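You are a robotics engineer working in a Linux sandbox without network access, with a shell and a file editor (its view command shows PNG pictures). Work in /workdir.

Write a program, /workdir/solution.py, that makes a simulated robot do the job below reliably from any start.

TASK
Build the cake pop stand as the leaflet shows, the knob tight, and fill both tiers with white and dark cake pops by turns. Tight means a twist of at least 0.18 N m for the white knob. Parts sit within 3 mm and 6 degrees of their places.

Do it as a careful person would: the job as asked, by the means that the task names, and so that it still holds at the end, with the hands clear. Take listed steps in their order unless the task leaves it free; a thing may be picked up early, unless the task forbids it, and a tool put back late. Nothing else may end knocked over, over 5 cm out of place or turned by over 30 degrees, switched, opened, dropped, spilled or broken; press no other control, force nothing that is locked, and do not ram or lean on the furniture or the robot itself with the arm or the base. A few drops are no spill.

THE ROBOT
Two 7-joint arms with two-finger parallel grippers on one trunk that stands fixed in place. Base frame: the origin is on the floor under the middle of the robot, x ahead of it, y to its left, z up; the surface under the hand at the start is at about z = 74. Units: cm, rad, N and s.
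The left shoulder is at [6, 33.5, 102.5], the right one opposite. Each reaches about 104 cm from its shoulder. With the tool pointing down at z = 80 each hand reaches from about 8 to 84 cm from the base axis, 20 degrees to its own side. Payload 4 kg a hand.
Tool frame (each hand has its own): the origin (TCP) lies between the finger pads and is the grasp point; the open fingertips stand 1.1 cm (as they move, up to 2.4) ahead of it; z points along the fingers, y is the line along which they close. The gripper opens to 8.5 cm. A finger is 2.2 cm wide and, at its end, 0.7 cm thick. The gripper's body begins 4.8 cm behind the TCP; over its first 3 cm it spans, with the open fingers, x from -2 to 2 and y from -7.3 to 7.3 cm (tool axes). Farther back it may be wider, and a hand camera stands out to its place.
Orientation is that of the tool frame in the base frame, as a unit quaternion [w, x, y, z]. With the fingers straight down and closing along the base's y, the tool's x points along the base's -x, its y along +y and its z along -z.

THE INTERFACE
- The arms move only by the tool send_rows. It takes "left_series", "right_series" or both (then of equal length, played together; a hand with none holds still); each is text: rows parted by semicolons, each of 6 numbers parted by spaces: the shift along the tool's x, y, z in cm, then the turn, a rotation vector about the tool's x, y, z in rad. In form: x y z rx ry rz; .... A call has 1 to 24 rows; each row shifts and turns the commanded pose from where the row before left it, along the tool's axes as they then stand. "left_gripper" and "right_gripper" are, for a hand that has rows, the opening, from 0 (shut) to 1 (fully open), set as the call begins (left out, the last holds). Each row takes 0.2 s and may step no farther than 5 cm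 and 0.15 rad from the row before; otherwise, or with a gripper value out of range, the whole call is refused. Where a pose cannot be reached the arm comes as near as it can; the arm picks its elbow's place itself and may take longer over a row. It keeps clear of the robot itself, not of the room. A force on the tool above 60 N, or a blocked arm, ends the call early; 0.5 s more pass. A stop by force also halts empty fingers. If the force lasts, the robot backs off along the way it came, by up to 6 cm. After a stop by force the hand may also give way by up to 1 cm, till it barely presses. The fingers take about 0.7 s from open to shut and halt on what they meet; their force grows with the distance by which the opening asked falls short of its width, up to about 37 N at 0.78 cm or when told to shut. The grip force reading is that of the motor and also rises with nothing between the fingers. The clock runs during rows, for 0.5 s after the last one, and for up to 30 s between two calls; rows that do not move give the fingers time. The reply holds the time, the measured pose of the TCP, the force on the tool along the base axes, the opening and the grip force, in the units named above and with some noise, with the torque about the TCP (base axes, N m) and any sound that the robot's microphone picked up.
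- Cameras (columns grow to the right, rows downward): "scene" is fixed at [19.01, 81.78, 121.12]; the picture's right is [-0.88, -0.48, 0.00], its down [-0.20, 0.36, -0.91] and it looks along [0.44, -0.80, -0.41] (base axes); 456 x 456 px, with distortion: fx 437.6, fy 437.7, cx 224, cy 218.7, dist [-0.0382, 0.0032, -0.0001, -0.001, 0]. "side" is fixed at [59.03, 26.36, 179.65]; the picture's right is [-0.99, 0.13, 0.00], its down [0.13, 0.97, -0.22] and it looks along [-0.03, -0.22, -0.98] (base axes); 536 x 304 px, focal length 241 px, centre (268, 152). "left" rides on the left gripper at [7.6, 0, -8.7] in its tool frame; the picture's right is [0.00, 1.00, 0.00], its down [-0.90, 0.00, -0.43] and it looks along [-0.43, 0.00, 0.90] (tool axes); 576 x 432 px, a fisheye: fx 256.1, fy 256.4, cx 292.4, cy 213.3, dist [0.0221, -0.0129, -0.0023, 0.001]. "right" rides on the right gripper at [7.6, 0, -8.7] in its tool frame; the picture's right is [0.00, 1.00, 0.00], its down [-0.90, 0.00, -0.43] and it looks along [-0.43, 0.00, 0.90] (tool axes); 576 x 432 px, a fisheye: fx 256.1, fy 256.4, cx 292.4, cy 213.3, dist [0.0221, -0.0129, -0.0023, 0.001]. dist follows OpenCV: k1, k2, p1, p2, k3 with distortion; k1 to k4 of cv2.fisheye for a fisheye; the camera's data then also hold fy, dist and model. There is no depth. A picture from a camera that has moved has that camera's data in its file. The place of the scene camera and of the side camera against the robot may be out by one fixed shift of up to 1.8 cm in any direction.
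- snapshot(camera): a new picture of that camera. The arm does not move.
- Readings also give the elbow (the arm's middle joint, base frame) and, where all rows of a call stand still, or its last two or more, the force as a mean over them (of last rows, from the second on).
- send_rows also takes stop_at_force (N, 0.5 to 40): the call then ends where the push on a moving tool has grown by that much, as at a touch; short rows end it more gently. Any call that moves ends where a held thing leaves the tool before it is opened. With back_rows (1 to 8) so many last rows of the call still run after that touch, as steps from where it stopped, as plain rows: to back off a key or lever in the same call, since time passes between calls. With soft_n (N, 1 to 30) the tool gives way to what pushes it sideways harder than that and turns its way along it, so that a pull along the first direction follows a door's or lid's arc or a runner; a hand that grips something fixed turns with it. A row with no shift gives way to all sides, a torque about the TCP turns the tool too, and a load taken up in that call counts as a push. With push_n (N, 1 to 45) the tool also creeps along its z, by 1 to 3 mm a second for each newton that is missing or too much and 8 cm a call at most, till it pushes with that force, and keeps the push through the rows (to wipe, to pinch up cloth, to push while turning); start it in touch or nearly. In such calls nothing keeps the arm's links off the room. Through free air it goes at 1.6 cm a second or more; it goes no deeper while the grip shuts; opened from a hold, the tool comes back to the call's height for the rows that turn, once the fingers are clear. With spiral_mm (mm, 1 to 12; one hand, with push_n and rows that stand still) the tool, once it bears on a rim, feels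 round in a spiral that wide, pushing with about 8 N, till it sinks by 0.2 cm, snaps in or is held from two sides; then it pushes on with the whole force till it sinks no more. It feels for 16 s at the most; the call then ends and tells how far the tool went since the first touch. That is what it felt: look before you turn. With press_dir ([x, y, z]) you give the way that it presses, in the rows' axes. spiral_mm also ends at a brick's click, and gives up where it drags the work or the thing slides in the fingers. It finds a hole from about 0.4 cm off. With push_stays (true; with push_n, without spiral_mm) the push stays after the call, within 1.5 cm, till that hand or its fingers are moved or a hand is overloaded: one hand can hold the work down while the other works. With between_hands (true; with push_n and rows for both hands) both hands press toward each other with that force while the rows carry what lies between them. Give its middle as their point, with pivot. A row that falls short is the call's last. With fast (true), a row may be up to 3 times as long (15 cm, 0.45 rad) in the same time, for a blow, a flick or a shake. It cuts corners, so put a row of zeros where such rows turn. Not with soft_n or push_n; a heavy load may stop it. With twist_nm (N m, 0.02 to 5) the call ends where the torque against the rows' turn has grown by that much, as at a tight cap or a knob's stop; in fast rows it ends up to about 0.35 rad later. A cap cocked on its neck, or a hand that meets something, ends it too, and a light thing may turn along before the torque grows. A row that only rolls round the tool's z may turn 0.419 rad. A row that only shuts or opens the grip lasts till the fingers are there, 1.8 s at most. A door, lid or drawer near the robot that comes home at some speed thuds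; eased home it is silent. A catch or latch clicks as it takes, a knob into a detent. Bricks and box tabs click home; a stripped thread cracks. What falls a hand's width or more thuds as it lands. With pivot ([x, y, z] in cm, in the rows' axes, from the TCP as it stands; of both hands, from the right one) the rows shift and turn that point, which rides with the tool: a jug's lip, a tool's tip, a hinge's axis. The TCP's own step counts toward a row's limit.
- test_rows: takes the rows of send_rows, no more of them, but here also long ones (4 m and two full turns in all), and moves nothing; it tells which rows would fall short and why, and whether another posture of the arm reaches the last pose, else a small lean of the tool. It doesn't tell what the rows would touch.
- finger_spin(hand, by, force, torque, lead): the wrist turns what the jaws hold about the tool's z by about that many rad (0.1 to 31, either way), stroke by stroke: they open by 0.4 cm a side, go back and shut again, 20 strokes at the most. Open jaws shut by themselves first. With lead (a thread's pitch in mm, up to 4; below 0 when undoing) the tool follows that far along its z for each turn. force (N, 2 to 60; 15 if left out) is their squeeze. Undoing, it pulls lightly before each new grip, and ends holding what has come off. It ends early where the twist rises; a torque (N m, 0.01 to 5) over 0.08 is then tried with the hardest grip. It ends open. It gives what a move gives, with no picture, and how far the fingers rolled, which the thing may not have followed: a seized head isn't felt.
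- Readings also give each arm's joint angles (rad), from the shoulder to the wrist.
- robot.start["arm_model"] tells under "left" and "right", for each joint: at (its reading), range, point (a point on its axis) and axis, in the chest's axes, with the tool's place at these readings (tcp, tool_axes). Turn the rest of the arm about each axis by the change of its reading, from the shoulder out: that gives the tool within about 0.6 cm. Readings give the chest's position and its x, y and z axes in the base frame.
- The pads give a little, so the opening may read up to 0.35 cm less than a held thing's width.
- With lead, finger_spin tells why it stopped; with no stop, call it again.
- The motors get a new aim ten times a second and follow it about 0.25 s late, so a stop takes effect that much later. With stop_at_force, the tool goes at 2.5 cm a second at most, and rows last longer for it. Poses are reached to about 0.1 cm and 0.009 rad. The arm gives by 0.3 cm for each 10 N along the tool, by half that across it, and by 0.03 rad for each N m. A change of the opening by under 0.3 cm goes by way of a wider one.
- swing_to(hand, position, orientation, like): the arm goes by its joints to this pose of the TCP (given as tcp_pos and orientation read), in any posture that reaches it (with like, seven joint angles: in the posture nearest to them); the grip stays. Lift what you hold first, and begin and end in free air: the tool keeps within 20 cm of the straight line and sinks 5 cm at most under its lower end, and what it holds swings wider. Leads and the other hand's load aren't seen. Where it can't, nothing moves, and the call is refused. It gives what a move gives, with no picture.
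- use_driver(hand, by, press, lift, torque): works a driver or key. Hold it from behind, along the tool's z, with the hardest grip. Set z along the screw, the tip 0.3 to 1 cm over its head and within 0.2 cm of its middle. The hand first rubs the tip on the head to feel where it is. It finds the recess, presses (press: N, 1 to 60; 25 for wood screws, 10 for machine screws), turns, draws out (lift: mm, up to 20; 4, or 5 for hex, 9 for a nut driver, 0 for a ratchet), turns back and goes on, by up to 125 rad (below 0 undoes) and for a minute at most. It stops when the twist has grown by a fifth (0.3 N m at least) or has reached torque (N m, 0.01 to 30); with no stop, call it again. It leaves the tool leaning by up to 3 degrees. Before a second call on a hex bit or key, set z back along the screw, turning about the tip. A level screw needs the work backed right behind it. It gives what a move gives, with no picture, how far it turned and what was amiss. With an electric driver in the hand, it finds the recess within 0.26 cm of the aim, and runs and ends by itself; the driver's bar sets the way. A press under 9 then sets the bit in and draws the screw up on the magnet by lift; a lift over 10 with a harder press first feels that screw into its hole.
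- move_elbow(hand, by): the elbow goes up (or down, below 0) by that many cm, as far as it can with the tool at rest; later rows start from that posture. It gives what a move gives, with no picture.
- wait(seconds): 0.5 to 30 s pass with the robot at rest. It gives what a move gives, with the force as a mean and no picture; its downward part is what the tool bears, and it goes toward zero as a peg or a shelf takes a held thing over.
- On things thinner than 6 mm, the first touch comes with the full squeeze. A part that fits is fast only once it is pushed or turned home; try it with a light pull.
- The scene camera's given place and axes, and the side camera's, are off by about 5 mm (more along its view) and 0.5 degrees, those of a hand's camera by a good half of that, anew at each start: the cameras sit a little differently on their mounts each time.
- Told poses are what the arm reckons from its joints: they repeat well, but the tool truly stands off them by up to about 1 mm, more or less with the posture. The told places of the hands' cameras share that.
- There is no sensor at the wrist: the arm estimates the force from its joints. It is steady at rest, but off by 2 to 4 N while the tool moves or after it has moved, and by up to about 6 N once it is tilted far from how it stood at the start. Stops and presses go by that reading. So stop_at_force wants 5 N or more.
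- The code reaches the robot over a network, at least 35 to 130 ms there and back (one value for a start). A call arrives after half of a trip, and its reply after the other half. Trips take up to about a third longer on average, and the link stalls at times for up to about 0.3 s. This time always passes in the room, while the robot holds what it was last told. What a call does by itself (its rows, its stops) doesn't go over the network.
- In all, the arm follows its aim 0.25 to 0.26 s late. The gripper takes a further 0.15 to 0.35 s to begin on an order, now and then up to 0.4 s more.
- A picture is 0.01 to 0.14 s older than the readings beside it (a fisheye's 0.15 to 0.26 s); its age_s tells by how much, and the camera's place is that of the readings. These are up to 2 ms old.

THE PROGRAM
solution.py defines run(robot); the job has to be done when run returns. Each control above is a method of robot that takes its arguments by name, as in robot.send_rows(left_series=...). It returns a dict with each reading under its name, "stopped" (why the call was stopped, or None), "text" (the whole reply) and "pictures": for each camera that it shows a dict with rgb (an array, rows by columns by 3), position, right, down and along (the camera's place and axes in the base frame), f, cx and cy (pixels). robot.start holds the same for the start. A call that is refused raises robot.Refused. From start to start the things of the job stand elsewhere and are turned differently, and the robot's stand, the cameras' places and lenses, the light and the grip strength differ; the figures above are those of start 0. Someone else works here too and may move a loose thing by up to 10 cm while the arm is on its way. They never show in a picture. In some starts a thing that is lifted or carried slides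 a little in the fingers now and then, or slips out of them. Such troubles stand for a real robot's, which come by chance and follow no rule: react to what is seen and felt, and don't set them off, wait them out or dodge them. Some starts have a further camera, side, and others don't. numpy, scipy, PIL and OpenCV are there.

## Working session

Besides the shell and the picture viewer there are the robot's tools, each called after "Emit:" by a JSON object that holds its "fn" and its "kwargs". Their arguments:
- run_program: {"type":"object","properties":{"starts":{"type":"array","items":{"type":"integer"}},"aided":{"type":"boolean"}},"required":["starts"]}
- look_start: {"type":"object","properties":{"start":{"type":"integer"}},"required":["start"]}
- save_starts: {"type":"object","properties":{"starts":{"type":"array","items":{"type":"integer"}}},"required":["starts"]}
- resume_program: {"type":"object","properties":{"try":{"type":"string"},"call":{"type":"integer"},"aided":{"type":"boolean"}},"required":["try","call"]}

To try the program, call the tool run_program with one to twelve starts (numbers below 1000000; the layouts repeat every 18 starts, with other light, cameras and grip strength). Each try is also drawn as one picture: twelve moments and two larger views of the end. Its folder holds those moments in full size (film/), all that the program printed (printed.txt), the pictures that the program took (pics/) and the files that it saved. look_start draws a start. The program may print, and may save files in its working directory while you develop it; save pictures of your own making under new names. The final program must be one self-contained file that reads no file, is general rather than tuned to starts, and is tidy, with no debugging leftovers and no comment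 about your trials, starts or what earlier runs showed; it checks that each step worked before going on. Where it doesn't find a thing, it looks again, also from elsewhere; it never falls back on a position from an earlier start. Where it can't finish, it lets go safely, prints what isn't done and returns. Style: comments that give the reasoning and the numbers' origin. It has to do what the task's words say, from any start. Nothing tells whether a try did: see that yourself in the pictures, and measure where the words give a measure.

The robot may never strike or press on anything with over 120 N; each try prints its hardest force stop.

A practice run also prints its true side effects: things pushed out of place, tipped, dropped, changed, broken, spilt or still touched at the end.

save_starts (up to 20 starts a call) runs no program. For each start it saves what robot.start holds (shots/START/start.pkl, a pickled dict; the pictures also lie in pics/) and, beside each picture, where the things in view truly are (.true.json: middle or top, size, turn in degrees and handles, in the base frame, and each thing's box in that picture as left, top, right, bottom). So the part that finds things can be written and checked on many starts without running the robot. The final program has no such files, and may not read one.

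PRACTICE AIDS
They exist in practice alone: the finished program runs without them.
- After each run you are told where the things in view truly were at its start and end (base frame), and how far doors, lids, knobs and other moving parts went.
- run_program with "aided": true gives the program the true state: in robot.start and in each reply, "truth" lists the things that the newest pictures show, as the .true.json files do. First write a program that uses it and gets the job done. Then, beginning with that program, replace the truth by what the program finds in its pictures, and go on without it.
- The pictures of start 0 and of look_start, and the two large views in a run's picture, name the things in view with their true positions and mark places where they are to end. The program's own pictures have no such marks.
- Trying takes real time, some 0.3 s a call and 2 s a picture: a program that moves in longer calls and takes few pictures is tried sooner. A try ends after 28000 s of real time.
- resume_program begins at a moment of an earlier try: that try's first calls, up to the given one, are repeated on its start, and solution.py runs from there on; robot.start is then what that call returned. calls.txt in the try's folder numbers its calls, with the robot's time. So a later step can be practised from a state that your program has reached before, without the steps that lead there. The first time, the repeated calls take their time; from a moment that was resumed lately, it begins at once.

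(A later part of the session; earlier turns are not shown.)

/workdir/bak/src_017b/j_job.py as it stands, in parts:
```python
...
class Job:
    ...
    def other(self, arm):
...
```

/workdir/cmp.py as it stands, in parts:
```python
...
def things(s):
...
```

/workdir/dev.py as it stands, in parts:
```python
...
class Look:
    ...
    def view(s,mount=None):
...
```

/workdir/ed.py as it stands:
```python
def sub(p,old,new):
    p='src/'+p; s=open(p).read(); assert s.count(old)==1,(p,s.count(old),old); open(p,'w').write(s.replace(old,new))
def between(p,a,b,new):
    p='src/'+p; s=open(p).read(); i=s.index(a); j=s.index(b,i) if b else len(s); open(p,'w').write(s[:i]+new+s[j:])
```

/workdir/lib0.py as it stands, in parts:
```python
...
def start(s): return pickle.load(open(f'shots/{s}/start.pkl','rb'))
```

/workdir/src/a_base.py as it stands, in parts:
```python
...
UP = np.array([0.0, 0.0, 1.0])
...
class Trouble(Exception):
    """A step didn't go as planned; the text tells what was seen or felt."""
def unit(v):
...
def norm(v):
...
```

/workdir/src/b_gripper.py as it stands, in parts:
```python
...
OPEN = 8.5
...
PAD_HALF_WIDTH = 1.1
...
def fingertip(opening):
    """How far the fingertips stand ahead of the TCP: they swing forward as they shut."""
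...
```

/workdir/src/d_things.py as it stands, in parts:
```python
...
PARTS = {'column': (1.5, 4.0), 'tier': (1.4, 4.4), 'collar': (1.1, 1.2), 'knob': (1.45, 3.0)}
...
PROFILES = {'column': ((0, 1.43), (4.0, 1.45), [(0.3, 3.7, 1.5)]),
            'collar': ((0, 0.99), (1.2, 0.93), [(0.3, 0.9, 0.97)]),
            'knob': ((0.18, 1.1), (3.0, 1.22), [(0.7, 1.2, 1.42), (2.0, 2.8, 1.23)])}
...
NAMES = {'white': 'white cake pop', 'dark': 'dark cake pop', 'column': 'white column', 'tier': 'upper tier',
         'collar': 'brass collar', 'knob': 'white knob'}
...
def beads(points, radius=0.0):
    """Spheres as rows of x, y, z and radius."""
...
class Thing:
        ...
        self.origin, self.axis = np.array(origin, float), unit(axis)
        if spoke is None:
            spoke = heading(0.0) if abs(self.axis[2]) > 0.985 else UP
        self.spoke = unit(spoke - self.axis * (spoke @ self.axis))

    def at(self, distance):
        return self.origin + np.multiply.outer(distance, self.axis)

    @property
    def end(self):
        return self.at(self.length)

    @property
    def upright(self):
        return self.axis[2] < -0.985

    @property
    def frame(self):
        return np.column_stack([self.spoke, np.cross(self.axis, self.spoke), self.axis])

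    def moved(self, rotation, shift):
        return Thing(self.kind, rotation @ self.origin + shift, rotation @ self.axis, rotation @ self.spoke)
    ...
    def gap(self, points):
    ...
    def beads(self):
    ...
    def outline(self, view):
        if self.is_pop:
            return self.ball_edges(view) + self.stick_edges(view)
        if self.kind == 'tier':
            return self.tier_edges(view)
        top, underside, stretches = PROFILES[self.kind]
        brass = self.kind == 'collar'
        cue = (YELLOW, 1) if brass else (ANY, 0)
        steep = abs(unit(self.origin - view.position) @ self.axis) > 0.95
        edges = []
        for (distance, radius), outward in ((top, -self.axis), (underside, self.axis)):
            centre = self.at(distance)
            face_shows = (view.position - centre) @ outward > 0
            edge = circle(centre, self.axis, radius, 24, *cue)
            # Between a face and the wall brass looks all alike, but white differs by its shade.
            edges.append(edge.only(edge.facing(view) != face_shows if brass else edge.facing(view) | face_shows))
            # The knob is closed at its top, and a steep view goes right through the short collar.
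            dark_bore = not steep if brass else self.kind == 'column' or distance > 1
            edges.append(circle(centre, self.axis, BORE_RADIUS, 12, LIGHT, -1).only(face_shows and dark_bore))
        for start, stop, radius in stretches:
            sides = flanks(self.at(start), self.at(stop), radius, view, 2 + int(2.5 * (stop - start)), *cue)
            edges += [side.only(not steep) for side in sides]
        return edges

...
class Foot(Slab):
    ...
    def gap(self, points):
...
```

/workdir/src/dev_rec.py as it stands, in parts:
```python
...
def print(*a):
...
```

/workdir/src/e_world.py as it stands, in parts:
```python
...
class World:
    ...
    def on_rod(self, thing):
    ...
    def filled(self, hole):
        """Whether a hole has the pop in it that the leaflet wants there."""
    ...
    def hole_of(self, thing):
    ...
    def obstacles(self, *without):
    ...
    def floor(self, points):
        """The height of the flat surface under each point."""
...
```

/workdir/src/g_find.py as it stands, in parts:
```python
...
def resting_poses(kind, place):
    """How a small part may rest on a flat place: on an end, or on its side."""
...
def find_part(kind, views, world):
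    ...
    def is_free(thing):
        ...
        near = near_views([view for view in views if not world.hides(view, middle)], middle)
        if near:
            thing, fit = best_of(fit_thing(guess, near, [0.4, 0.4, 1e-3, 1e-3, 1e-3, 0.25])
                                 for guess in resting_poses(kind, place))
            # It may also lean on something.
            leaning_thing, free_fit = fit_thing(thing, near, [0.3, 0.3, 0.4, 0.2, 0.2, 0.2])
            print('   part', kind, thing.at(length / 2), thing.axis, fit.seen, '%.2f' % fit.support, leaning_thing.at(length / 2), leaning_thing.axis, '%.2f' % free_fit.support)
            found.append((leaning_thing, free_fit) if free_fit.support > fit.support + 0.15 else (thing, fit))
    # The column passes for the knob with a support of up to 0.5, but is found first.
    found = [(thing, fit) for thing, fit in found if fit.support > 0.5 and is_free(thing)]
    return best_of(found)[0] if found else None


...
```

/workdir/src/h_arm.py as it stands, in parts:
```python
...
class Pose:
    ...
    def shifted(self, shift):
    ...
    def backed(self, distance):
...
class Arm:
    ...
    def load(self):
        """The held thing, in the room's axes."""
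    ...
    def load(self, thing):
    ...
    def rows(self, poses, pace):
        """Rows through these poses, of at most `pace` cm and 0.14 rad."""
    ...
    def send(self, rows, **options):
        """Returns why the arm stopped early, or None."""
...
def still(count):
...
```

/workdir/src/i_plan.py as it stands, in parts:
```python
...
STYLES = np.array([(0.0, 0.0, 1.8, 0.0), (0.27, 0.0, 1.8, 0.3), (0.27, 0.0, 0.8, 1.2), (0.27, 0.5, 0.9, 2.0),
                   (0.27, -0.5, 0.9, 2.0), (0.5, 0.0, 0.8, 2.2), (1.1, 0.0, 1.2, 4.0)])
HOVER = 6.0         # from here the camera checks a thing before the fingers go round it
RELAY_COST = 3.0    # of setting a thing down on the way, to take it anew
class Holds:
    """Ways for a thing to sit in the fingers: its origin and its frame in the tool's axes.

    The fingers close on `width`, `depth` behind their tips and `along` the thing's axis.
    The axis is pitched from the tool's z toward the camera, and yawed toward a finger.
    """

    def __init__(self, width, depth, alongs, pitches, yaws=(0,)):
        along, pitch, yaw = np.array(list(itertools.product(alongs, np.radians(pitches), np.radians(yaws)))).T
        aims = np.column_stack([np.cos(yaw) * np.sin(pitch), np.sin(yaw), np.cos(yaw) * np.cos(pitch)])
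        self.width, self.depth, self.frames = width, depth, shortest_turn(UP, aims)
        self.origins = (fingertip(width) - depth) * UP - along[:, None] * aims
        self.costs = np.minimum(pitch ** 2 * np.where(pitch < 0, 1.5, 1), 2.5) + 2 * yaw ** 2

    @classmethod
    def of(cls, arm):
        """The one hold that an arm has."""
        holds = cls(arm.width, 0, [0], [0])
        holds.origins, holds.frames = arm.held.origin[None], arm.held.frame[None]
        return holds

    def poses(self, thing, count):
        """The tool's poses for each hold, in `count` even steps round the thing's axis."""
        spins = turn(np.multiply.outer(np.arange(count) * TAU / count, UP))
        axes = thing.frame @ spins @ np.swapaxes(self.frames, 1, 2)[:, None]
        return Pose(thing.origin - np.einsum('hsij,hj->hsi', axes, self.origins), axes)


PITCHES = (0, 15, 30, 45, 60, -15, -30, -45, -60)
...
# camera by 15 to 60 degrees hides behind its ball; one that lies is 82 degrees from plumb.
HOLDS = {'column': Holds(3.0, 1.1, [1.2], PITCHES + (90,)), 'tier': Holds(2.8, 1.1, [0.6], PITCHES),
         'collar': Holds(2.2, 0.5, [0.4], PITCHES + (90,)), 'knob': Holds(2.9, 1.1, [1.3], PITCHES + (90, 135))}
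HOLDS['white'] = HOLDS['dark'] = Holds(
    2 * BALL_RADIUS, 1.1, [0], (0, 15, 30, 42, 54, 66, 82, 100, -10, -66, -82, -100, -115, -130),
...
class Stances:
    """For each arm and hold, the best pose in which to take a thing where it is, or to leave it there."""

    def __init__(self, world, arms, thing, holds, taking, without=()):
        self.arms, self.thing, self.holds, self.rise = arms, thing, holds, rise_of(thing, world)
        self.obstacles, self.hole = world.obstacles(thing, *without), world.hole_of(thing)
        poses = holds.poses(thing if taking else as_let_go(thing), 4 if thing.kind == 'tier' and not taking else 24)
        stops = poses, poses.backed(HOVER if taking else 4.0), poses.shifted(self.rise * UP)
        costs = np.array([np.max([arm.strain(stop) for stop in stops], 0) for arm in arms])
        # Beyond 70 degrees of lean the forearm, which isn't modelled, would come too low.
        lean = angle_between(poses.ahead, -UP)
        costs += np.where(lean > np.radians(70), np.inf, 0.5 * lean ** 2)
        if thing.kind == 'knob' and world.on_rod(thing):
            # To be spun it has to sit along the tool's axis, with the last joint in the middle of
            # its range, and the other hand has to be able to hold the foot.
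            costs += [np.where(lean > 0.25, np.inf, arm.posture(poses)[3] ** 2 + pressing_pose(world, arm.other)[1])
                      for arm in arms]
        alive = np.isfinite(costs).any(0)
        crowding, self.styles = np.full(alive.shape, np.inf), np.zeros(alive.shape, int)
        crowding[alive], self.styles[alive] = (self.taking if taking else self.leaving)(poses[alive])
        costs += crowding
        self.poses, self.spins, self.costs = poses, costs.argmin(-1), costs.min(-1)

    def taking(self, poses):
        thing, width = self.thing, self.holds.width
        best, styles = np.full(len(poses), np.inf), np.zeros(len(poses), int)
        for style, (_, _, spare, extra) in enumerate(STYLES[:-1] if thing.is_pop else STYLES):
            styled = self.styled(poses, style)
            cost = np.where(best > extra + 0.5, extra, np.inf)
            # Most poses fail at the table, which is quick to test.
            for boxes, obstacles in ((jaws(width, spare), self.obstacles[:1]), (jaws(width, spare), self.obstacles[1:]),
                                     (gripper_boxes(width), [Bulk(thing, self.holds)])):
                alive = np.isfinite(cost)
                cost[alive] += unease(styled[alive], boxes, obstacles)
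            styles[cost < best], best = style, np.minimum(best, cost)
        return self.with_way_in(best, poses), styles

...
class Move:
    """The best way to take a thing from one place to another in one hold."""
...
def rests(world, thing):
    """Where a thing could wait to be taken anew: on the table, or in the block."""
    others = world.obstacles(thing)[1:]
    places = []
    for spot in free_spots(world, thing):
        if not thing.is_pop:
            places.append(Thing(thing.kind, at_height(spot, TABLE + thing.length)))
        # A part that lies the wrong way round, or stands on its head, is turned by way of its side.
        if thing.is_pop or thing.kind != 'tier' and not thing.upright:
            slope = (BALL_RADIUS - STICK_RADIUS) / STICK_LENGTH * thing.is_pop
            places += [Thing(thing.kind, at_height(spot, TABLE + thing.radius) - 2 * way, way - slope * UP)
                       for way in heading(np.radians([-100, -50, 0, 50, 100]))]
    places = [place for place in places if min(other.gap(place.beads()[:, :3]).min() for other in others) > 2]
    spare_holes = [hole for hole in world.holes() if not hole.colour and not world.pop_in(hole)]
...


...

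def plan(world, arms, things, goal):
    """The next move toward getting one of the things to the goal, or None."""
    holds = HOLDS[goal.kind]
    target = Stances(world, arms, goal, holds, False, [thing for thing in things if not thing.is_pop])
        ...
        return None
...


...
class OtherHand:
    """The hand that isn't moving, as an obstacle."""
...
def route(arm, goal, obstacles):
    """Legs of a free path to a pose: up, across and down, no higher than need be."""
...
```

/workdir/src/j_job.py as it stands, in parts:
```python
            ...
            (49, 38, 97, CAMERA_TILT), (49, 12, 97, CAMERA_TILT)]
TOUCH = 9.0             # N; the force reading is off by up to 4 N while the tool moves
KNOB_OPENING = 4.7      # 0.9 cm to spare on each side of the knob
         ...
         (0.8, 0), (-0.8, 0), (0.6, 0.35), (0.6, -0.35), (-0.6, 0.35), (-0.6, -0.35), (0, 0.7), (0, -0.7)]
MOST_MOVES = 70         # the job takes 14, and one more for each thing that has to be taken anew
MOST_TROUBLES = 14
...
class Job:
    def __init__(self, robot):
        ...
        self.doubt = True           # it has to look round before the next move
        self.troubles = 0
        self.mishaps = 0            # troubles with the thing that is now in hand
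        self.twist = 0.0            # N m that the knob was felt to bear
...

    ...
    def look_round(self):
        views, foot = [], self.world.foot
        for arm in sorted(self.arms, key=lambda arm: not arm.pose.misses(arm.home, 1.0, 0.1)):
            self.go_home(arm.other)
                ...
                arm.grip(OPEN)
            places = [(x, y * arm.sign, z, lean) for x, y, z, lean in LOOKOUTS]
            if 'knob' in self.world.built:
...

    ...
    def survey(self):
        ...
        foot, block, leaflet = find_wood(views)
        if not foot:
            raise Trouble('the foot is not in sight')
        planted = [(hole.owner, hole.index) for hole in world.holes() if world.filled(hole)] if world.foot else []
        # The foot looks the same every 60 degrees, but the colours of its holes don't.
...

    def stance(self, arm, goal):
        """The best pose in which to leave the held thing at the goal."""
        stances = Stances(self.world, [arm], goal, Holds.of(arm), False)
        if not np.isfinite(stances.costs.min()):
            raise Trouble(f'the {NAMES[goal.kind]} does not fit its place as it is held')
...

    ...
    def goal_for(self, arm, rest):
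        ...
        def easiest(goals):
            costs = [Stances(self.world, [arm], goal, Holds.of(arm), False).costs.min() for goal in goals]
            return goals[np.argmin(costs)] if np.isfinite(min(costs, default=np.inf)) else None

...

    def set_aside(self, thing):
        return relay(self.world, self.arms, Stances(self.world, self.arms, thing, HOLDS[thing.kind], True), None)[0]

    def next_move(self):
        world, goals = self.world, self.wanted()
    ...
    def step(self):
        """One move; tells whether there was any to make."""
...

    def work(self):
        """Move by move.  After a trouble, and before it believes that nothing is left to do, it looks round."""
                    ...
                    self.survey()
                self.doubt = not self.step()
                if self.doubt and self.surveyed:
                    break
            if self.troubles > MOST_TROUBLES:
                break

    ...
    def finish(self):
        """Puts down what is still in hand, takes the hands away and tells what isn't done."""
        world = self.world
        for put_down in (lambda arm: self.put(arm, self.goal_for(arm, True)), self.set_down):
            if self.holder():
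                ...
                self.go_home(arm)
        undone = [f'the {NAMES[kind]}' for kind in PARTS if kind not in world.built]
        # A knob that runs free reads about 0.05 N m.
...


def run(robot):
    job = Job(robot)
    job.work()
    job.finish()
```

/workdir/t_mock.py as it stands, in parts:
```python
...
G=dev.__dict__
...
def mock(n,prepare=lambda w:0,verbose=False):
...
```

```bash
cd /workdir && cat > /tmp/e4.py <<'EOF'
from ed import *
sub('d_things.py',"""        steep = abs(unit(self.origin - view.position) @ self.axis) > 0.95
""","""        sight = self.origin - view.position
        steep, held = abs(unit(sight) @ self.axis) > 0.95, norm(sight) < 14.5
""")
sub('d_things.py',"""            # The knob is closed at its top, and a steep view goes right through the short collar.
            dark_bore = not steep if brass else self.kind == 'column' or distance > 1
""","""            # The knob is closed at its top.  A steep view goes right through the short collar,
            # and between the pads its face is as dark as its bore.
            dark_bore = not (steep or held) if brass else self.kind == 'column' or distance > 1
""")
sub('g_find.py',"""    # The column passes for the knob with a support of up to 0.5, but is found first.
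    found = [(thing, fit) for thing, fit in found if fit.support > 0.5 and is_free(thing)]""","""    # The knob passes for the column with a support of up to 0.5; the column is found first.
    found = [(thing, fit) for thing, fit in found if fit.support > 0.53 and is_free(thing)]""")
sub('j_job.py',"""TOUCH = 9.0 ""","""# While something is missing or can't be got at, it looks again from these shifts in x and y.
DETOURS = [(0, 0), (3, 9), (-3, -11)]
TOUCH = 9.0 """)
sub('j_job.py',"        self.troubles = 0\n","        self.detour = 0             # how many surveys in a row have shown no move to make\n        self.troubles = 0\n")
sub('j_job.py',"""        views, foot = [], self.world.foot
""","""        views, foot, (ahead, aside) = [], self.world.foot, DETOURS[self.detour]
""")
sub('j_job.py',"places = [(x, y * arm.sign, z, lean) for","places = [(x + ahead, (y + aside) * arm.sign, z, lean) for")
sub('j_job.py',"""        if not foot:
            raise Trouble('the foot is not in sight')""","""        if not foot:
            self.detour = (self.detour + 1) % len(DETOURS)
            raise Trouble('the foot is not in sight')""")
sub('j_job.py',"""                self.doubt = not self.step()
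                if self.doubt and self.surveyed:
                    break
            if self.troubles > MOST_TROUBLES:
""","""                self.doubt = not self.step()
                self.detour = self.detour + 1 if self.doubt and self.surveyed else 0
            if self.detour and not self.undone() or self.detour == len(DETOURS) or self.troubles > MOST_TROUBLES:
""")
between('j_job.py',"        undone = [f'the {NAMES[kind]}'","\n\ndef run(","""        undone = self.undone()
        # A knob that runs free reads about 0.05 N m.
        if 'knob' in self.world.built and self.twist < 0.08:
            undone.append('the knob may not be tight')
        print('Not done: ' + ', '.join(undone) + '.' if undone else 'The stand is built and filled.')
""")
sub('j_job.py','''        """Puts down what is still in hand, takes the hands away and tells what isn't done."""
        world = self.world
''','''        """Puts down what is still in hand, takes the hands away and tells what isn't done."""
''')
sub('j_job.py',"""    def work(self):""","""    def undone(self):
        world = self.world
        holes = [hole for hole in world.holes() if hole.colour and not world.filled(hole)] if world.foot else []
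        return ([f'the {NAMES[kind]}' for kind in PARTS if kind not in world.built]
                + [f'a {NAMES[hole.colour]} in the {hole.owner}' for hole in holes])

    def work(self):""")
EOF
PYTHONPATH=. python3 /tmp/e4.py; cat > src/dev_zdrop.py <<'EOF'


# Development only: lets go of things on their way, to practise the recovery.
_CHANCES, _STOP = dict(column=0.6, tier=0.7, collar=0.8, knob=0.9), True
_go, _drops, _init2 = Job.go, {}, Job.__init__


def _init3(self, robot):
    rng = np.random.default_rng(int(robot.start['pictures']['left']['rgb'].sum()))
    for key, chance in _CHANCES.items():
        _drops[key] = [rng.uniform(0.1, 1.1) for _ in range(int(chance + rng.random()))]
    _init2(self, robot)
    self._rng = rng


def _dropping_go(self, arm, pose):
    import sys
    key = arm.held and ('pop' if arm.held.is_pop else arm.held.kind)
    if key and _drops.get(key) and sys._getframe(1).f_code.co_name == 'bring' and (key != 'pop' or self._rng.random() < 0.35):
        share = _drops[key].pop()
        legs = route(arm, pose, self.world.obstacles() + [OtherHand(arm.other)])
        poses = [leg[i] for leg in legs for i in [*range(3, len(leg), 3), -1]]
        cut = max(int(share * len(poses)), 1)
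        arm.send(arm.rows(poses[:cut], 4.0))
        where, arm.held = arm.load.end, None
        arm.send(arm.rows(poses[cut:cut + 1], 4.0) + still(3), **{f'{arm.side}_gripper': (arm.width + 1) / OPEN})
        arm.aim = None
        raise Trouble(f'DEV let go of the {key} at {where.round(0)}')
    _go(self, arm, pose)


def _stop(self, arm):
    raise KeyError('DEV stop: knob started')


Job.__init__, Job.go = _init3, _dropping_go
if _STOP:
    Job.tighten = _stop
EOF
cat > t_fall.py <<'EOF'
"""Planner mock with fallen parts."""
from t_mock import *
rng=np.random.default_rng(int(sys.argv[1]))
def prepare(w):
    for i,t in enumerate(w.things):
        if t.kind in('column','collar','knob'):
            for _ in range(999):
                p=np.array([rng.uniform(30,80),rng.uniform(-5,60),0]); p[2]=w.floor(p+90*UP); P=resting_poses(t.kind,p); g=P[rng.integers(1,len(P))]
                if min(o.gap(g.beads()[:,:3]).min() for o in w.obstacles(t))>-.01: w.things[i]=g; break
Job.tighten=lambda s,a:(s.world.built.append('knob'),setattr(s.world,'things',[]))
Job.undone=lambda s:[k for k in PARTS if k not in s.world.built]
for n in sys.argv[2:]: mock(int(n),prepare,True)
EOF
export OMP_NUM_THREADS=1; (python3 t_fall.py 1 0 3 4 15 > /tmp/a.txt 2>&1 & python3 t_fall.py 2 1 5 9 17 > /tmp/b.txt 2>&1; wait); cat /tmp/a.txt /tmp/b.txt | grep -v "^Not done: the knob may" | cut -c1-200
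```

```text
0 moves 70 t 1701 cpu 116 ['Not done: knob.'] []
knob [57.1 -4.7 78.2] -> [ 56.3 -40.   75.4] right pitch 90 yaw 0 style 6 cost 7.5
column [55.1 58.7 75.5] -> [58.5  5.1 80.8] left pitch 45 yaw 0 style 1 cost 3.8
tier [62.3 34.3 78.8] -> [58.5  5.1 85.2] left pitch 0 yaw 0 style 1 cost 1.0
collar [50.7 49.2 75.1] -> [58.5  5.1 86.4] left pitch 60 yaw 0 style 1 cost 6.3
knob [ 56.3 -40.   75.4] -> [ 56.3 -40.   75.4] right pitch 90 yaw 0 style 1 cost 3.6
knob [ 56.3 -40.   75.4] -> [ 56.3 -40.   75.4] right pitch 90 yaw 0 style 1 cost 3.6
knob [ 56.3 -40.   75.4] -> [ 56.3 -40.   75.4] right pitch 90 yaw 0 style 1 cost 3.6
knob [ 56.3 -40.   75.4] -> [ 56.3 -40.   75.4] right pitch 90 yaw 0 style 1 cost 3.6
knob [ 56.3 -40.   75.4] -> [ 56.3 -40.   75.4] right pitch 90 yaw 0 style 1 cost 3.6
knob [ 56.3 -40.   75.4] -> [ 56.3 -40.   75.4] right pitch 90 yaw 0 style 1 cost 3.6
knob [ 56.3 -40.   75.4] -> [ 56.3 -40.   75.4] right pitch 90 yaw 0 style 1 cost 3.6
knob [ 56.3 -40.   75.4] -> [ 56.3 -40.   75.4] right pitch 90 yaw 0 style 1 cost 3.6
knob [ 56.3 -40.   75.4] -> [ 56.3 -40.   75.4] right pitch 90 yaw 0 style 1 cost 3.6
knob [ 56.3 -40.   75.4] -> [ 56.3 -40.   75.4] right pitch 90 yaw 0 style 1 cost 3.6
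knob [ 56.3 -40.   75.4] -> [ 56.3 -40.   75.4] right pitch 90 yaw 0 style 1 cost 3.6
knob [ 56.3 -40.   75.4] -> [ 56.3 -40.   75.4] right pitch 90 yaw 0 style 1 cost 3.6
knob [ 56.3 -40.   75.4] -> [ 56.3 -40.   75.4] right pitch 90 yaw 0 style 1 cost 3.6
knob [ 56.3 -40.   75.4] -> [ 56.3 -40.   75.4] right pitch 90 yaw 0 style 1 cost 3.6
knob [ 56.3 -40.   75.4] -> [ 56.3 -40.   75.4] right pitch 90 yaw 0 style 1 cost 3.6
knob [ 56.3 -40.   75.4] -> [ 56.3 -40.   75.4] right pitch 90 yaw 0 style 1 cost 3.6
knob [ 56.3 -40.   75.4] -> [ 56.3 -40.   75.4] right pitch 90 yaw 0 style 1 cost 3.6
knob [ 56.3 -40.   75.4] -> [ 56.3 -40.   75.4] right pitch 90 yaw 0 style 1 cost 3.6
knob [ 56.3 -40.   75.4] -> [ 56.3 -40.   75.4] right pitch 90 yaw 0 style 1 cost 3.6
knob [ 56.3 -40.   75.4] -> [ 56.3 -40.   75.4] right pitch 90 yaw 0 style 1 cost 3.6
knob [ 56.3 -40.   75.4] -> [ 56.3 -40.   75.4] right pitch 90 yaw 0 style 1 cost 3.6
knob [ 56.3 -40.   75.4] -> [ 56.3 -40.   75.4] right pitch 90 yaw 0 style 1 cost 3.6
knob [ 56.3 -40.   75.4] -> [ 56.3 -40.   75.4] right pitch 90 yaw 0 style 1 cost 3.6
knob [ 56.3 -40.   75.4] -> [ 56.3 -40.   75.4] right pitch 90 yaw 0 style 1 cost 3.6
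knob [ 56.3 -40.   75.4] -> [ 56.3 -40.   75.4] right pitch 90 yaw 0 style 1 cost 3.6
knob [ 56.3 -40.   75.4] -> [ 56.3 -40.   75.4] right pitch 90 yaw 0 style 1 cost 3.6
knob [ 56.3 -40.   75.4] -> [ 56.3 -40.   75.4] right pitch 90 yaw 0 style 1 cost 3.6
knob [ 56.3 -40.   75.4] -> [ 56.3 -40.   75.4] right pitch 90 yaw 0 style 1 cost 3.6
knob [ 56.3 -40.   75.4] -> [ 56.3 -40.   75.4] right pitch 90 yaw 0 style 1 cost 3.6
knob [ 56.3 -40.   75.4] -> [ 56.3 -40.   75.4] right pitch 90 yaw 0 style 1 cost 3.6
knob [ 56.3 -40.   75.4] -> [ 56.3 -40.   75.4] right pitch 90 yaw 0 style 1 cost 3.6
knob [ 56.3 -40.   75.4] -> [ 56.3 -40.   75.4] right pitch 90 yaw 0 style 1 cost 3.6
knob [ 56.3 -40.   75.4] -> [ 56.3 -40.   75.4] right pitch 90 yaw 0 style 1 cost 3.6
knob [ 56.3 -40.   75.4] -> [ 56.3 -40.   75.4] right pitch 90 yaw 0 style 1 cost 3.6
knob [ 56.3 -40.   75.4] -> [ 56.3 -40.   75.4] right pitch 90 yaw 0 style 1 cost 3.6
knob [ 56.3 -40.   75.4] -> [ 56.3 -40.   75.4] right pitch 90 yaw 0 style 1 cost 3.6
knob [ 56.3 -40.   75.4] -> [ 56.3 -40.   75.4] right pitch 90 yaw 0 style 1 cost 3.6
knob [ 56.3 -40.   75.4] -> [ 56.3 -40.   75.4] right pitch 90 yaw 0 style 1 cost 3.6
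knob [ 56.3 -40.   75.4] -> [ 56.3 -40.   75.4] right pitch 90 yaw 0 style 1 cost 3.6
knob [ 56.3 -40.   75.4] -> [ 56.3 -40.   75.4] right pitch 90 yaw 0 style 1 cost 3.6
knob [ 56.3 -40.   75.4] -> [ 56.3 -40.   75.4] right pitch 90 yaw 0 style 1 cost 3.6
knob [ 56.3 -40.   75.4] -> [ 56.3 -40.   75.4] right pitch 90 yaw 0 style 1 cost 3.6
knob [ 56.3 -40.   75.4] -> [ 56.3 -40.   75.4] right pitch 90 yaw 0 style 1 cost 3.6
knob [ 56.3 -40.   75.4] -> [ 56.3 -40.   75.4] right pitch 90 yaw 0 style 1 cost 3.6
knob [ 56.3 -40.   75.4] -> [ 56.3 -40.   75.4] right pitch 90 yaw 0 style 1 cost 3.6
knob [ 56.3 -40.   75.4] -> [ 56.3 -40.   75.4] right pitch 90 yaw 0 style 1 cost 3.6
knob [ 56.3 -40.   75.4] -> [ 56.3 -40.   75.4] right pitch 90 yaw 0 style 1 cost 3.6
knob [ 56.3 -40.   75.4] -> [ 56.3 -40.   75.4] right pitch 90 yaw 0 style 1 cost 3.6
knob [ 56.3 -40.   75.4] -> [ 56.3 -40.   75.4] right pitch 90 yaw 0 style 1 cost 3.6
knob [ 56.3 -40.   75.4] -> [ 56.3 -40.   75.4] right pitch 90 yaw 0 style 1 cost 3.6
knob [ 56.3 -40.   75.4] -> [ 56.3 -40.   75.4] right pitch 90 yaw 0 style 1 cost 3.6
knob [ 56.3 -40.   75.4] -> [ 56.3 -40.   75.4] right pitch 90 yaw 0 style 1 cost 3.6
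knob [ 56.3 -40.   75.4] -> [ 56.3 -40.   75.4] right pitch 90 yaw 0 style 1 cost 3.6
knob [ 56.3 -40.   75.4] -> [ 56.3 -40.   75.4] right pitch 90 yaw 0 style 1 cost 3.6
knob [ 56.3 -40.   75.4] -> [ 56.3 -40.   75.4] right pitch 90 yaw 0 style 1 cost 3.6
knob [ 56.3 -40.   75.4] -> [ 56.3 -40.   75.4] right pitch 90 yaw 0 style 1 cost 3.6
knob [ 56.3 -40.   75.4] -> [ 56.3 -40.   75.4] right pitch 90 yaw 0 style 1 cost 3.6
knob [ 56.3 -40.   75.4] -> [ 56.3 -40.   75.4] right pitch 90 yaw 0 style 1 cost 3.6
knob [ 56.3 -40.   75.4] -> [ 56.3 -40.   75.4] right pitch 90 yaw 0 style 1 cost 3.6
knob [ 56.3 -40.   75.4] -> [ 56.3 -40.   75.4] right pitch 90 yaw 0 style 1 cost 3.6
knob [ 56.3 -40.   75.4] -> [ 56.3 -40.   75.4] right pitch 90 yaw 0 style 1 cost 3.6
knob [ 56.3 -40.   75.4] -> [ 56.3 -40.   75.4] right pitch 90 yaw 0 style 1 cost 3.6
knob [ 56.3 -40.   75.4] -> [ 56.3 -40.   75.4] right pitch 90 yaw 0 style 1 cost 3.6
knob [ 56.3 -40.   75.4] -> [ 56.3 -40.   75.4] right pitch 90 yaw 0 style 1 cost 3.6
knob [ 56.3 -40.   75.4] -> [ 56.3 -40.   75.4] right pitch 90 yaw 0 style 1 cost 3.6
knob [ 56.3 -40.   75.4] -> [ 56.3 -40.   75.4] right pitch 90 yaw 0 style 1 cost 3.6
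Not done: knob.
3 moves 7 t 377 cpu 11 ['Not done: the knob may not be tight.'] []
column [38.2 12.6 75.5] -> [42.3 10.  75.5] right pitch 90 yaw 0 style 1 cost 3.5
column [42.3 10.  75.5] -> [58.6 -5.9 80.8] left pitch -45 yaw -0 style 1 cost 3.9
tier [59.8 23.  78.8] -> [58.6 -5.9 85.2] left pitch 0 yaw 0 style 1 cost 1.4
collar [78.5 57.7 75.1] -> [58.6 -5.9 86.4] left pitch 60 yaw 0 style 1 cost 6.0
knob [36.6 57.7 75.4] -> [68.3 40.  75.4] left pitch 90 yaw 0 style 1 cost 4.1
knob [68.3 40.  75.4] -> [56. 42. 77.] left pitch 45 yaw 0 style 1 cost 6.1
knob [56. 42. 77.] -> [58.6 -5.9 89.4] left pitch 0 yaw 0 style 0 cost 5.2
4 moves 3 t 723 cpu 34 ['Trouble: the white knob does not fit its place as it is held.', 'Trouble: there is no place for the white knob.', 'Trouble: there is no place for the white knob.', 'Trouble: t
white [42.6 -0.  75.6] -> [60.6 -2.2 84. ] left pitch 66 yaw 0 style 1 cost 4.1
white [55.9 -3.4 75.6] -> [ 48.3 -10.   75.6] left pitch 82 yaw 0 style 2 cost 6.4
knob [53.  -0.9 74. ] -> [46.3 14.  75.4] left pitch 135 yaw 0 style 3 cost 9.5
Trouble: the white knob does not fit its place as it is held.
Trouble: there is no place for the white knob.
Trouble: there is no place for the white knob.
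Trouble: there is no place for the white knob.
Trouble: there is no place for the white knob.
Trouble: there is no place for the white knob.
Trouble: there is no place for the white knob.
Trouble: there is no place for the white knob.
Trouble: there is no place for the white knob.
Trouble: there is no place for the white knob.
Trouble: there is no place for the white knob.
Trouble: there is no place for the white knob.
Trouble: there is no place for the white knob.
Trouble: there is no place for the white knob.
Trouble: there is no place for the white knob.
Trouble: there is no place for the white knob.
Not done: column, tier, collar, knob.
15 moves 8 t 403 cpu 13 ['Not done: the knob may not be tight.'] []
column [60.7 51.8 75.5] -> [54.9  1.3 80.8] left pitch 45 yaw 0 style 1 cost 3.8
tier [60.  30.1 78.8] -> [54.9  1.3 85.2] left pitch 0 yaw 0 style 1 cost 1.0
collar [42.4 49.4 75.1] -> [ 42.3 -12.   75.1] left pitch 90 yaw 0 style 0 cost 3.7
collar [ 42.3 -12.   75.1] -> [54.9  1.3 86.4] left pitch 60 yaw 0 style 1 cost 6.1
knob [38.8 47.9 75.4] -> [54.3 50.  75.4] left pitch -60 yaw -0 style 1 cost 5.7
knob [54.3 50.  75.4] -> [68.7 46.5 75.4] left pitch 90 yaw 0 style 1 cost 3.7
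knob [68.7 46.5 75.4] -> [ 42. -14.  77.] left pitch 30 yaw 0 style 6 cost 9.3
knob [ 42. -14.  77.] -> [54.9  1.3 89.4] right pitch 0 yaw 0 style 0 cost 1.2
1 moves 8 t 476 cpu 16 ['Trouble: the white knob does not fit its place as it is held.', 'Not done: the knob may not be tight.'] []
knob [67.5  8.3 78.2] -> [48.3 24.  75.4] left pitch 135 yaw 0 style 6 cost 10.5
column [41.1 14.9 75.5] -> [63.5 10.8 80.8] right pitch 60 yaw 0 style 6 cost 8.1
tier [71.9 36.9 78.8] -> [63.5 10.8 85.2] left pitch 0 yaw 0 style 1 cost 1.1
collar [34.2 33.6 75.1] -> [48.3 40.  75.1] left pitch 90 yaw 0 style 1 cost 6.2
collar [48.3 40.  75.1] -> [63.5 10.8 86.4] left pitch -45 yaw -0 style 4 cost 6.2
knob [48.3 24.  75.4] -> [48. 24. 77.] left pitch 30 yaw 0 style 3 cost 5.8
Trouble: the white knob does not fit its place as it is held.
knob [48.3 34.  75.4] -> [48. 34. 77.] left pitch 30 yaw 0 style 1 cost 5.4
knob [48. 34. 77.] -> [63.5 10.8 89.4] left pitch 0 yaw 0 style 0 cost 3.4
5 moves 6 t 353 cpu 10 ['Not done: the knob may not be tight.'] []
column [43.2 39.7 75.5] -> [57.4  4.9 80.8] left pitch -45 yaw -0 style 1 cost 3.9
tier [65.2 36.  78.9] -> [57.4  4.9 85.2] left pitch 0 yaw 0 style 1 cost 1.0
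collar [62.9 22.6 75.5] -> [57.4  4.9 86.4] right pitch 30 yaw 0 style 3 cost 7.4
knob [62.7 58.9 75.4] -> [44.3 46.  75.4] left pitch 90 yaw 0 style 1 cost 5.0
knob [44.3 46.  75.4] -> [42. 16. 77.] left pitch 45 yaw 0 style 1 cost 6.4
knob [42. 16. 77.] -> [57.4  4.9 89.4] right pitch 0 yaw 0 style 0 cost 0.9
9 moves 6 t 351 cpu 11 ['Not done: the knob may not be tight.'] []
knob [69.8 16.7 78.2] -> [42. 16. 77.] left pitch -60 yaw -0 style 6 cost 10.4
white [68.   5.1 75.6] -> [40.7 -3.5 75.6] left pitch -112 yaw 0 style 0 cost 3.5
column [48.2  5.8 75.5] -> [62.5 16.1 80.8] left pitch 45 yaw 0 style 1 cost 4.0
tier [67.5 44.2 78.7] -> [62.5 16.1 85.2] left pitch 0 yaw 0 style 1 cost 1.0
collar [46.9 27.8 75.1] -> [62.5 16.1 86.4] left pitch -60 yaw -0 style 1 cost 8.3
knob [42. 16. 77.] -> [62.5 16.1 89.4] left pitch 0 yaw 0 style 0 cost 3.5
17 moves 4 t 763 cpu 24 ['Trouble: the white knob does not fit its place as it is held.', 'Trouble: there is no place for the white knob.', 'Trouble: there is no place for the white knob.', 'Trouble: 
column [74.3 25.1 75.5] -> [61.8 16.5 80.8] left pitch 60 yaw 0 style 6 cost 6.8
tier [71.2 41.3 78.9] -> [61.8 16.5 85.2] left pitch 0 yaw 0 style 1 cost 1.0
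collar [34.9  1.4 75.1] -> [61.8 16.5 86.4] left pitch 60 yaw 0 style 6 cost 11.0
knob [40.1 52.5 74. ] -> [46.3 46.  75.4] left pitch 135 yaw 0 style 3 cost 9.2
Trouble: the white knob does not fit its place as it is held.
Trouble: there is no place for the white knob.
Trouble: there is no place for the white knob.
Trouble: there is no place for the white knob.
Trouble: there is no place for the white knob.
Trouble: there is no place for the white knob.
Trouble: there is no place for the white knob.
Trouble: there is no place for the white knob.
Trouble: there is no place for the white knob.
Trouble: there is no place for the white knob.
Trouble: there is no place for the white knob.
Trouble: there is no place for the white knob.
Trouble: there is no place for the white knob.
Trouble: there is no place for the white knob.
Trouble: there is no place for the white knob.
Trouble: there is no place for the white knob.
Not done: knob.
```

```bash
cd /workdir && cat > /tmp/e5.py <<'EOF'
from ed import *
sub('d_things.py','''    @property
    def frame(self):''','''    @property
    def toppled(self):
        return self.kind in PROFILES and not self.upright

    @property
    def frame(self):''')
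sub('i_plan.py','''    The axis is pitched from the tool's z toward the camera, and yawed toward a finger.
    """

    def __init__(self, width, depth, alongs, pitches, yaws=(0,)):''','''    The axis is pitched from the tool's z toward the camera, and yawed toward a finger.
    With by_corner, depth tells how far the pads' leading corner passes the axis.
    """

    def __init__(self, width, depth, alongs, pitches, yaws=(0,), by_corner=False):''')
sub('i_plan.py','''        self.origins = (fingertip(width) - depth) * UP - along[:, None] * aims
''','''        onward = unit(UP - aims * aims[:, 2:]) if by_corner else UP
        corner = PAD_HALF_WIDTH * np.clip(onward * [1.5, 0, 0], -1, 1)
        self.origins = fingertip(width) * UP + corner - depth * onward - along[:, None] * aims
''')
between('i_plan.py',"HOLDS = {'column'","HOLDS['white']","""HOLDS = {'column': Holds(3.0, 1.1, [1.2], PITCHES), 'tier': Holds(2.8, 1.1, [0.6], PITCHES),
         'collar': Holds(2.2, 0.5, [0.4], PITCHES), 'knob': Holds(2.9, 1.1, [1.3], PITCHES)}
# A toppled part is taken aslant, so that the hand leans the other way once the part stands.
# The pads stay 0.45 cm clear of what it lies on.
TOPPLED_HOLDS = {kind: Holds(2 * PARTS[kind][0], PARTS[kind][0] - 0.45, [along],
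                             (15, 30, 37, 45, 52, 60, 75, 90, 110, 135, -15, -30, -45, -52, -60, -90, -135), by_corner=True)
                 for kind, along in (('column', 1.6), ('collar', 0.4), ('knob', 1.0))}
""")
sub('i_plan.py',"enumerate(STYLES[:-1] if thing.is_pop else STYLES)","enumerate(STYLES[:-1] if thing.is_pop or thing.toppled else STYLES)")
sub('i_plan.py','''    """For each arm and hold, the best pose in which to take a thing where it is, or to leave it there."""

    def __init__(self, world, arms, thing, holds, taking, without=()):''','''    """For each arm and hold, the best pose in which to take a thing where it is, or to leave it there.

    `drop` is how far it may fall as it is let go, because the fingers meet the table first.
    """

    def __init__(self, world, arms, thing, holds, taking, without=(), drop=0.0):''')
sub('i_plan.py',"""        stops = poses, poses.backed(HOVER if taking""","""        poses = poses.shifted(drop * UP)
        stops = poses, poses.backed(HOVER if taking""")
sub('i_plan.py',"        if thing.is_pop or thing.kind != 'tier' and not thing.upright:","        if thing.is_pop or thing.toppled:")
sub('i_plan.py','''def plan(world, arms, things, goal):
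    """The next move toward getting one of the things to the goal, or None."""
''','''def stand_up(world, arms, part):
    """The first move of the best way to stand a toppled part on the table, or None."""
    # The collar is lower than the pads are wide, and can't tip from a short drop.
    holds, drop = TOPPLED_HOLDS[part.kind], 1.0 if part.kind == 'collar' else 0.0
    source = Stances(world, arms, part, holds, True)
    targets = [Stances(world, arms, place, holds, False, [part], drop * place.upright) for place in rests(world, part)]
    best, least = None, np.inf
    for target in targets:
        move = Move(source, target)
        cost = move.cost
        if target.thing.toppled and cost + RELAY_COST < least:
            again = Stances(world, arms, target.thing, holds, True, [part])
            cost += RELAY_COST + min((Move(again, other).cost for other in targets if other.thing.upright), default=np.inf)
        elif target.thing.toppled:
            continue
        if cost < least:
            best, least = move, cost
    return best


def plan(world, arms, things, goal):
    """The next move toward getting one of the things to the goal, or None."""
    if things[0].toppled:
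        return stand_up(world, arms, things[0])
''')
sub('j_job.py','''    def stance(self, arm, goal):
        """The best pose in which to leave the held thing at the goal."""
        stances = Stances(self.world, [arm], goal, Holds.of(arm), False)
''','''    def stances(self, arm, goal):
        """Ways to leave the held thing at the goal.  If the fingers touch the table first, it falls the rest."""
        on_table = not (self.world.hole_of(goal) or self.world.on_rod(goal))
        for drop in (0.0, 0.6, 1.2) if on_table else (0.0,):
            stances = Stances(self.world, [arm], goal, Holds.of(arm), False, drop=drop)
            stances.costs += 5 * drop
            if np.isfinite(stances.costs.min()):
                break
        return stances

    def stance(self, arm, goal):
        """The best pose in which to leave the held thing at the goal."""
        stances = self.stances(arm, goal)
''')
sub('j_job.py',"costs = [Stances(self.world, [arm], goal, Holds.of(arm), False).costs.min() for goal in goals]","costs = [self.stances(arm, goal).costs.min() for goal in goals]")
sub('j_job.py',"""    def set_aside(self, thing):
""","""    def set_aside(self, thing):
        if thing.toppled:
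            return stand_up(self.world, self.arms, thing)
""")
EOF
PYTHONPATH=. python3 /tmp/e5.py; cat > t_fall.py <<'EOF'
"""Planner mock with fallen parts."""
from t_mock import *
import t_mock, io, contextlib, re
rng=np.random.default_rng(int(sys.argv[1]))
def prepare(w):
    for i,t in enumerate(w.things):
        if t.kind in('column','collar','knob'):
            for _ in range(999):
                p=np.array([rng.uniform(28,80),rng.uniform(-10,66),0]); p[2]=w.floor(p+90*UP); P=resting_poses(t.kind,p); g=P[rng.integers(1,len(P))]
                if min(o.gap(g.beads()[:,:3]).min() for o in w.obstacles(t))>-.01: w.things[i]=g; break
Job.tighten=lambda s,a:(s.world.built.append('knob'),setattr(s.world,'things',[]),setattr(s,'twist',.3))
Job.undone=lambda s:[k for k in PARTS if k not in s.world.built]
G['MOST_MOVES']=16
for n in sys.argv[2:]:
    b=io.StringIO()
    with contextlib.redirect_stdout(b): mock(int(n),prepare,True)
    L=b.getvalue().split('\n'); o=[]
    for l in L[1:]:
        m=re.match(r'(\w+) \[(.*)\] -> \[(.*)\] (\w)\w+ pitch (\S+) yaw \S+ style (\d) cost (\S+)',l)
        if m:
            a,c=[np.array(x.split(),float) for x in (m[2],m[3])]
            if c[2]<80 or float(m[7])>6: o.append('%s(%.0f,%.0f,%.1f>%.1f)%s p%s s%s c%s'%(m[1][:4],*a,c[2],m[4],m[5],m[6],m[7]))
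        elif l and 'filled' not in l and (not o or o[-1]!=l): o.append(l)
    sys.stdout.write(n+' '+L[0][L[0].rindex('['):]+' '+' | '.join(o)[:420]+'\n'); sys.stdout.flush()
EOF
export OMP_NUM_THREADS=1; (python3 t_fall.py 1 0 2 3 4 6 8 10 12 15 > /tmp/a.txt 2>&1 & python3 t_fall.py 2 1 5 7 9 11 13 14 16 17 > /tmp/b.txt 2>&1; wait); cat /tmp/a.txt /tmp/b.txt
```

```text
0 [] colu(54,64,75.5>78.0)l p45 s1 c2.8 | coll(50,53,75.1>75.2)l p37 s1 c3.6 | knob(56,-9,79.0>75.4)l p60 s3 c8.0 | knob(42,-2,75.4>77.0)l p45 s1 c3.7
2 [] coll(69,14,77.9>75.2)l p37 s5 c8.2 | whit(60,-0,75.6>75.6)l p-97 s0 c3.4 | colu(66,30,75.9>78.0)l p45 s1 c2.9 | knob(50,-1,75.4>77.0)l p37 s1 c2.7
3 [] colu(37,10,75.5>75.5)r p75 s1 c3.5 | colu(42,24,75.5>78.0)r p45 s1 c2.5 | coll(78,63,75.1>75.2)l p37 s1 c3.1 | knob(66,33,76.6>77.0)l p37 s1 c3.2
4 [] colu(35,65,75.5>78.0)l p-52 s4 c6.6 | coll(68,36,75.5>75.2)r p30 s3 c7.2 | knob(77,-7,79.0>75.4)r p110 s1 c6.8 | knob(56,-34,75.4>77.0)r p37 s1 c2.6 | knob(56,-36,77.0>77.0)r p0 s0 c1.0
6 [] colu(50,-6,75.5>78.0)l p45 s1 c3.4 | coll(61,55,75.1>75.2)l p30 s1 c2.8 | knob(42,52,75.4>77.0)l p-45 s1 c3.4
8 [] knob(33,54,75.4>77.0)l p-45 s1 c4.7 | colu(34,51,75.5>75.5)l p110 s1 c4.3 | colu(46,32,75.5>78.0)r p45 s1 c2.7 | coll(69,5,78.7>75.2)l p45 s3 c7.8
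10 [] colu(73,24,75.5>75.5)l p75 s5 c8.2 | colu(42,24,75.5>78.0)r p45 s1 c2.5 | coll(42,-10,75.1>75.2)r p45 s3 c8.3 | knob(44,6,75.4>77.0)r p-60 s1 c6.7 | knob(54,-44,77.0>77.0)r p0 s0 c0.9 | knob(68,-38,77.0>77.0)r p0 s0 c0.9 | knob(70,-44,77.0>77.0)r p0 s0 c0.9 | knob(56,-44,77.0>77.0)r p0 s0 c0.9 | knob(56,-44,77.0>77.0)r p0 s0 c0.9 | knob(56,-44,77.0>77.0)r p0 s0 c0.9 | knob(56,-44,77.0>77.0)r p0 s0 c0.9 | knob(56,-44,
12 ['l st72 r-0.0 b1.8 t-3.0', 'l st72 r-0.1 b1.7 t-3.0', 'l st72 r0.0 b1.9 t-3.0'] colu(68,63,75.5>78.0)l p-52 s4 c7.0 | coll(35,27,75.1>75.1)r p75 s1 c5.2 | coll(42,24,75.1>75.2)l p37 s1 c3.6 | knob(51,36,75.4>77.0)l p45 s3 c6.2
15 [] colu(27,42,75.5>75.5)l p135 s1 c4.1 | colu(54,46,75.5>78.0)l p37 s1 c2.4 | coll(71,57,75.1>75.2)l p30 s1 c2.7 | knob(40,53,75.4>77.0)l p-45 s1 c3.0 | knob(70,48,77.0>77.0)l p0 s0 c0.9 | knob(56,48,77.0>77.0)l p0 s0 c0.9
1 [] knob(67,5,78.2>75.4)l p90 s3 c6.0 | colu(40,13,75.5>78.0)r p-60 s4 c8.8 | coll(32,35,75.1>75.1)l p110 s1 c5.4 | coll(48,40,75.1>75.2)l p30 s1 c2.9 | knob(48,26,75.4>77.0)l p30 s1 c2.7
5 [] coll(57,1,77.9>75.2)l p30 s1 c2.7 | colu(42,42,75.5>78.0)l p-45 s1 c3.3 | knob(62,21,75.9>75.4)r p60 s1 c3.0 | knob(42,18,75.4>77.0)l p37 s1 c3.0
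7 [] colu(60,62,75.5>78.0)l p45 s1 c2.7 | coll(48,4,75.1>75.2)l p37 s1 c3.7 | knob(47,28,75.4>75.4)l p-90 s1 c4.1 | knob(46,48,75.4>77.0)l p37 s1 c2.9
9 [] colu(68,12,78.3>75.5)r p60 s1 c4.0 | whit(68,5,75.6>75.6)l p-112 s0 c3.5 | colu(46,26,75.5>78.0)r p45 s1 c2.3 | coll(76,26,75.1>75.1)l p75 s2 c7.2 | coll(46,30,75.1>75.2)l p30 s1 c3.1 | knob(35,-2,75.4>77.0)r p37 s1 c2.9 | knob(54,-32,77.0>77.0)r p0 s0 c1.4
11 [] colu(37,57,75.5>75.5)l p90 s1 c4.3 | colu(44,16,75.5>78.0)r p45 s1 c2.6 | coll(49,29,75.1>75.2)l p37 s3 c5.7 | knob(73,22,75.4>75.4)l p-90 s1 c4.0 | knob(46,20,75.4>77.0)r p45 s1 c2.9 | knob(54,-36,77.0>77.0)r p0 s0 c1.5
13 [] colu(74,39,75.9>78.0)l p37 s3 c4.5 | coll(54,42,75.1>75.2)l p37 s3 c8.9 | knob(45,31,75.4>77.0)l p-45 s1 c3.5 | knob(54,-26,77.0>77.0)r p0 s0 c0.9
14 [] colu(32,-6,75.5>75.5)l p90 s1 c4.1 | colu(42,50,75.5>78.0)l p37 s1 c2.7 | coll(64,25,75.5>75.2)l p30 s3 c5.8 | knob(72,20,75.4>75.4)l p-135 s5 c10.8 | knob(42,46,75.4>77.0)l p-45 s1 c3.8
16 [] coll(49,4,77.9>75.2)l p37 s1 c3.4 | Not done: column, tier, collar, knob.
17 [] colu(32,-9,75.5>75.5)l p90 s1 c3.4 | colu(44,6,75.5>78.0)l p-45 s1 c2.9 | coll(71,-2,78.7>75.1)l p75 s1 c5.6 | coll(44,24,75.1>75.2)l p30 s1 c3.2 | knob(53,36,75.4>77.0)l p37 s1 c3.1
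```

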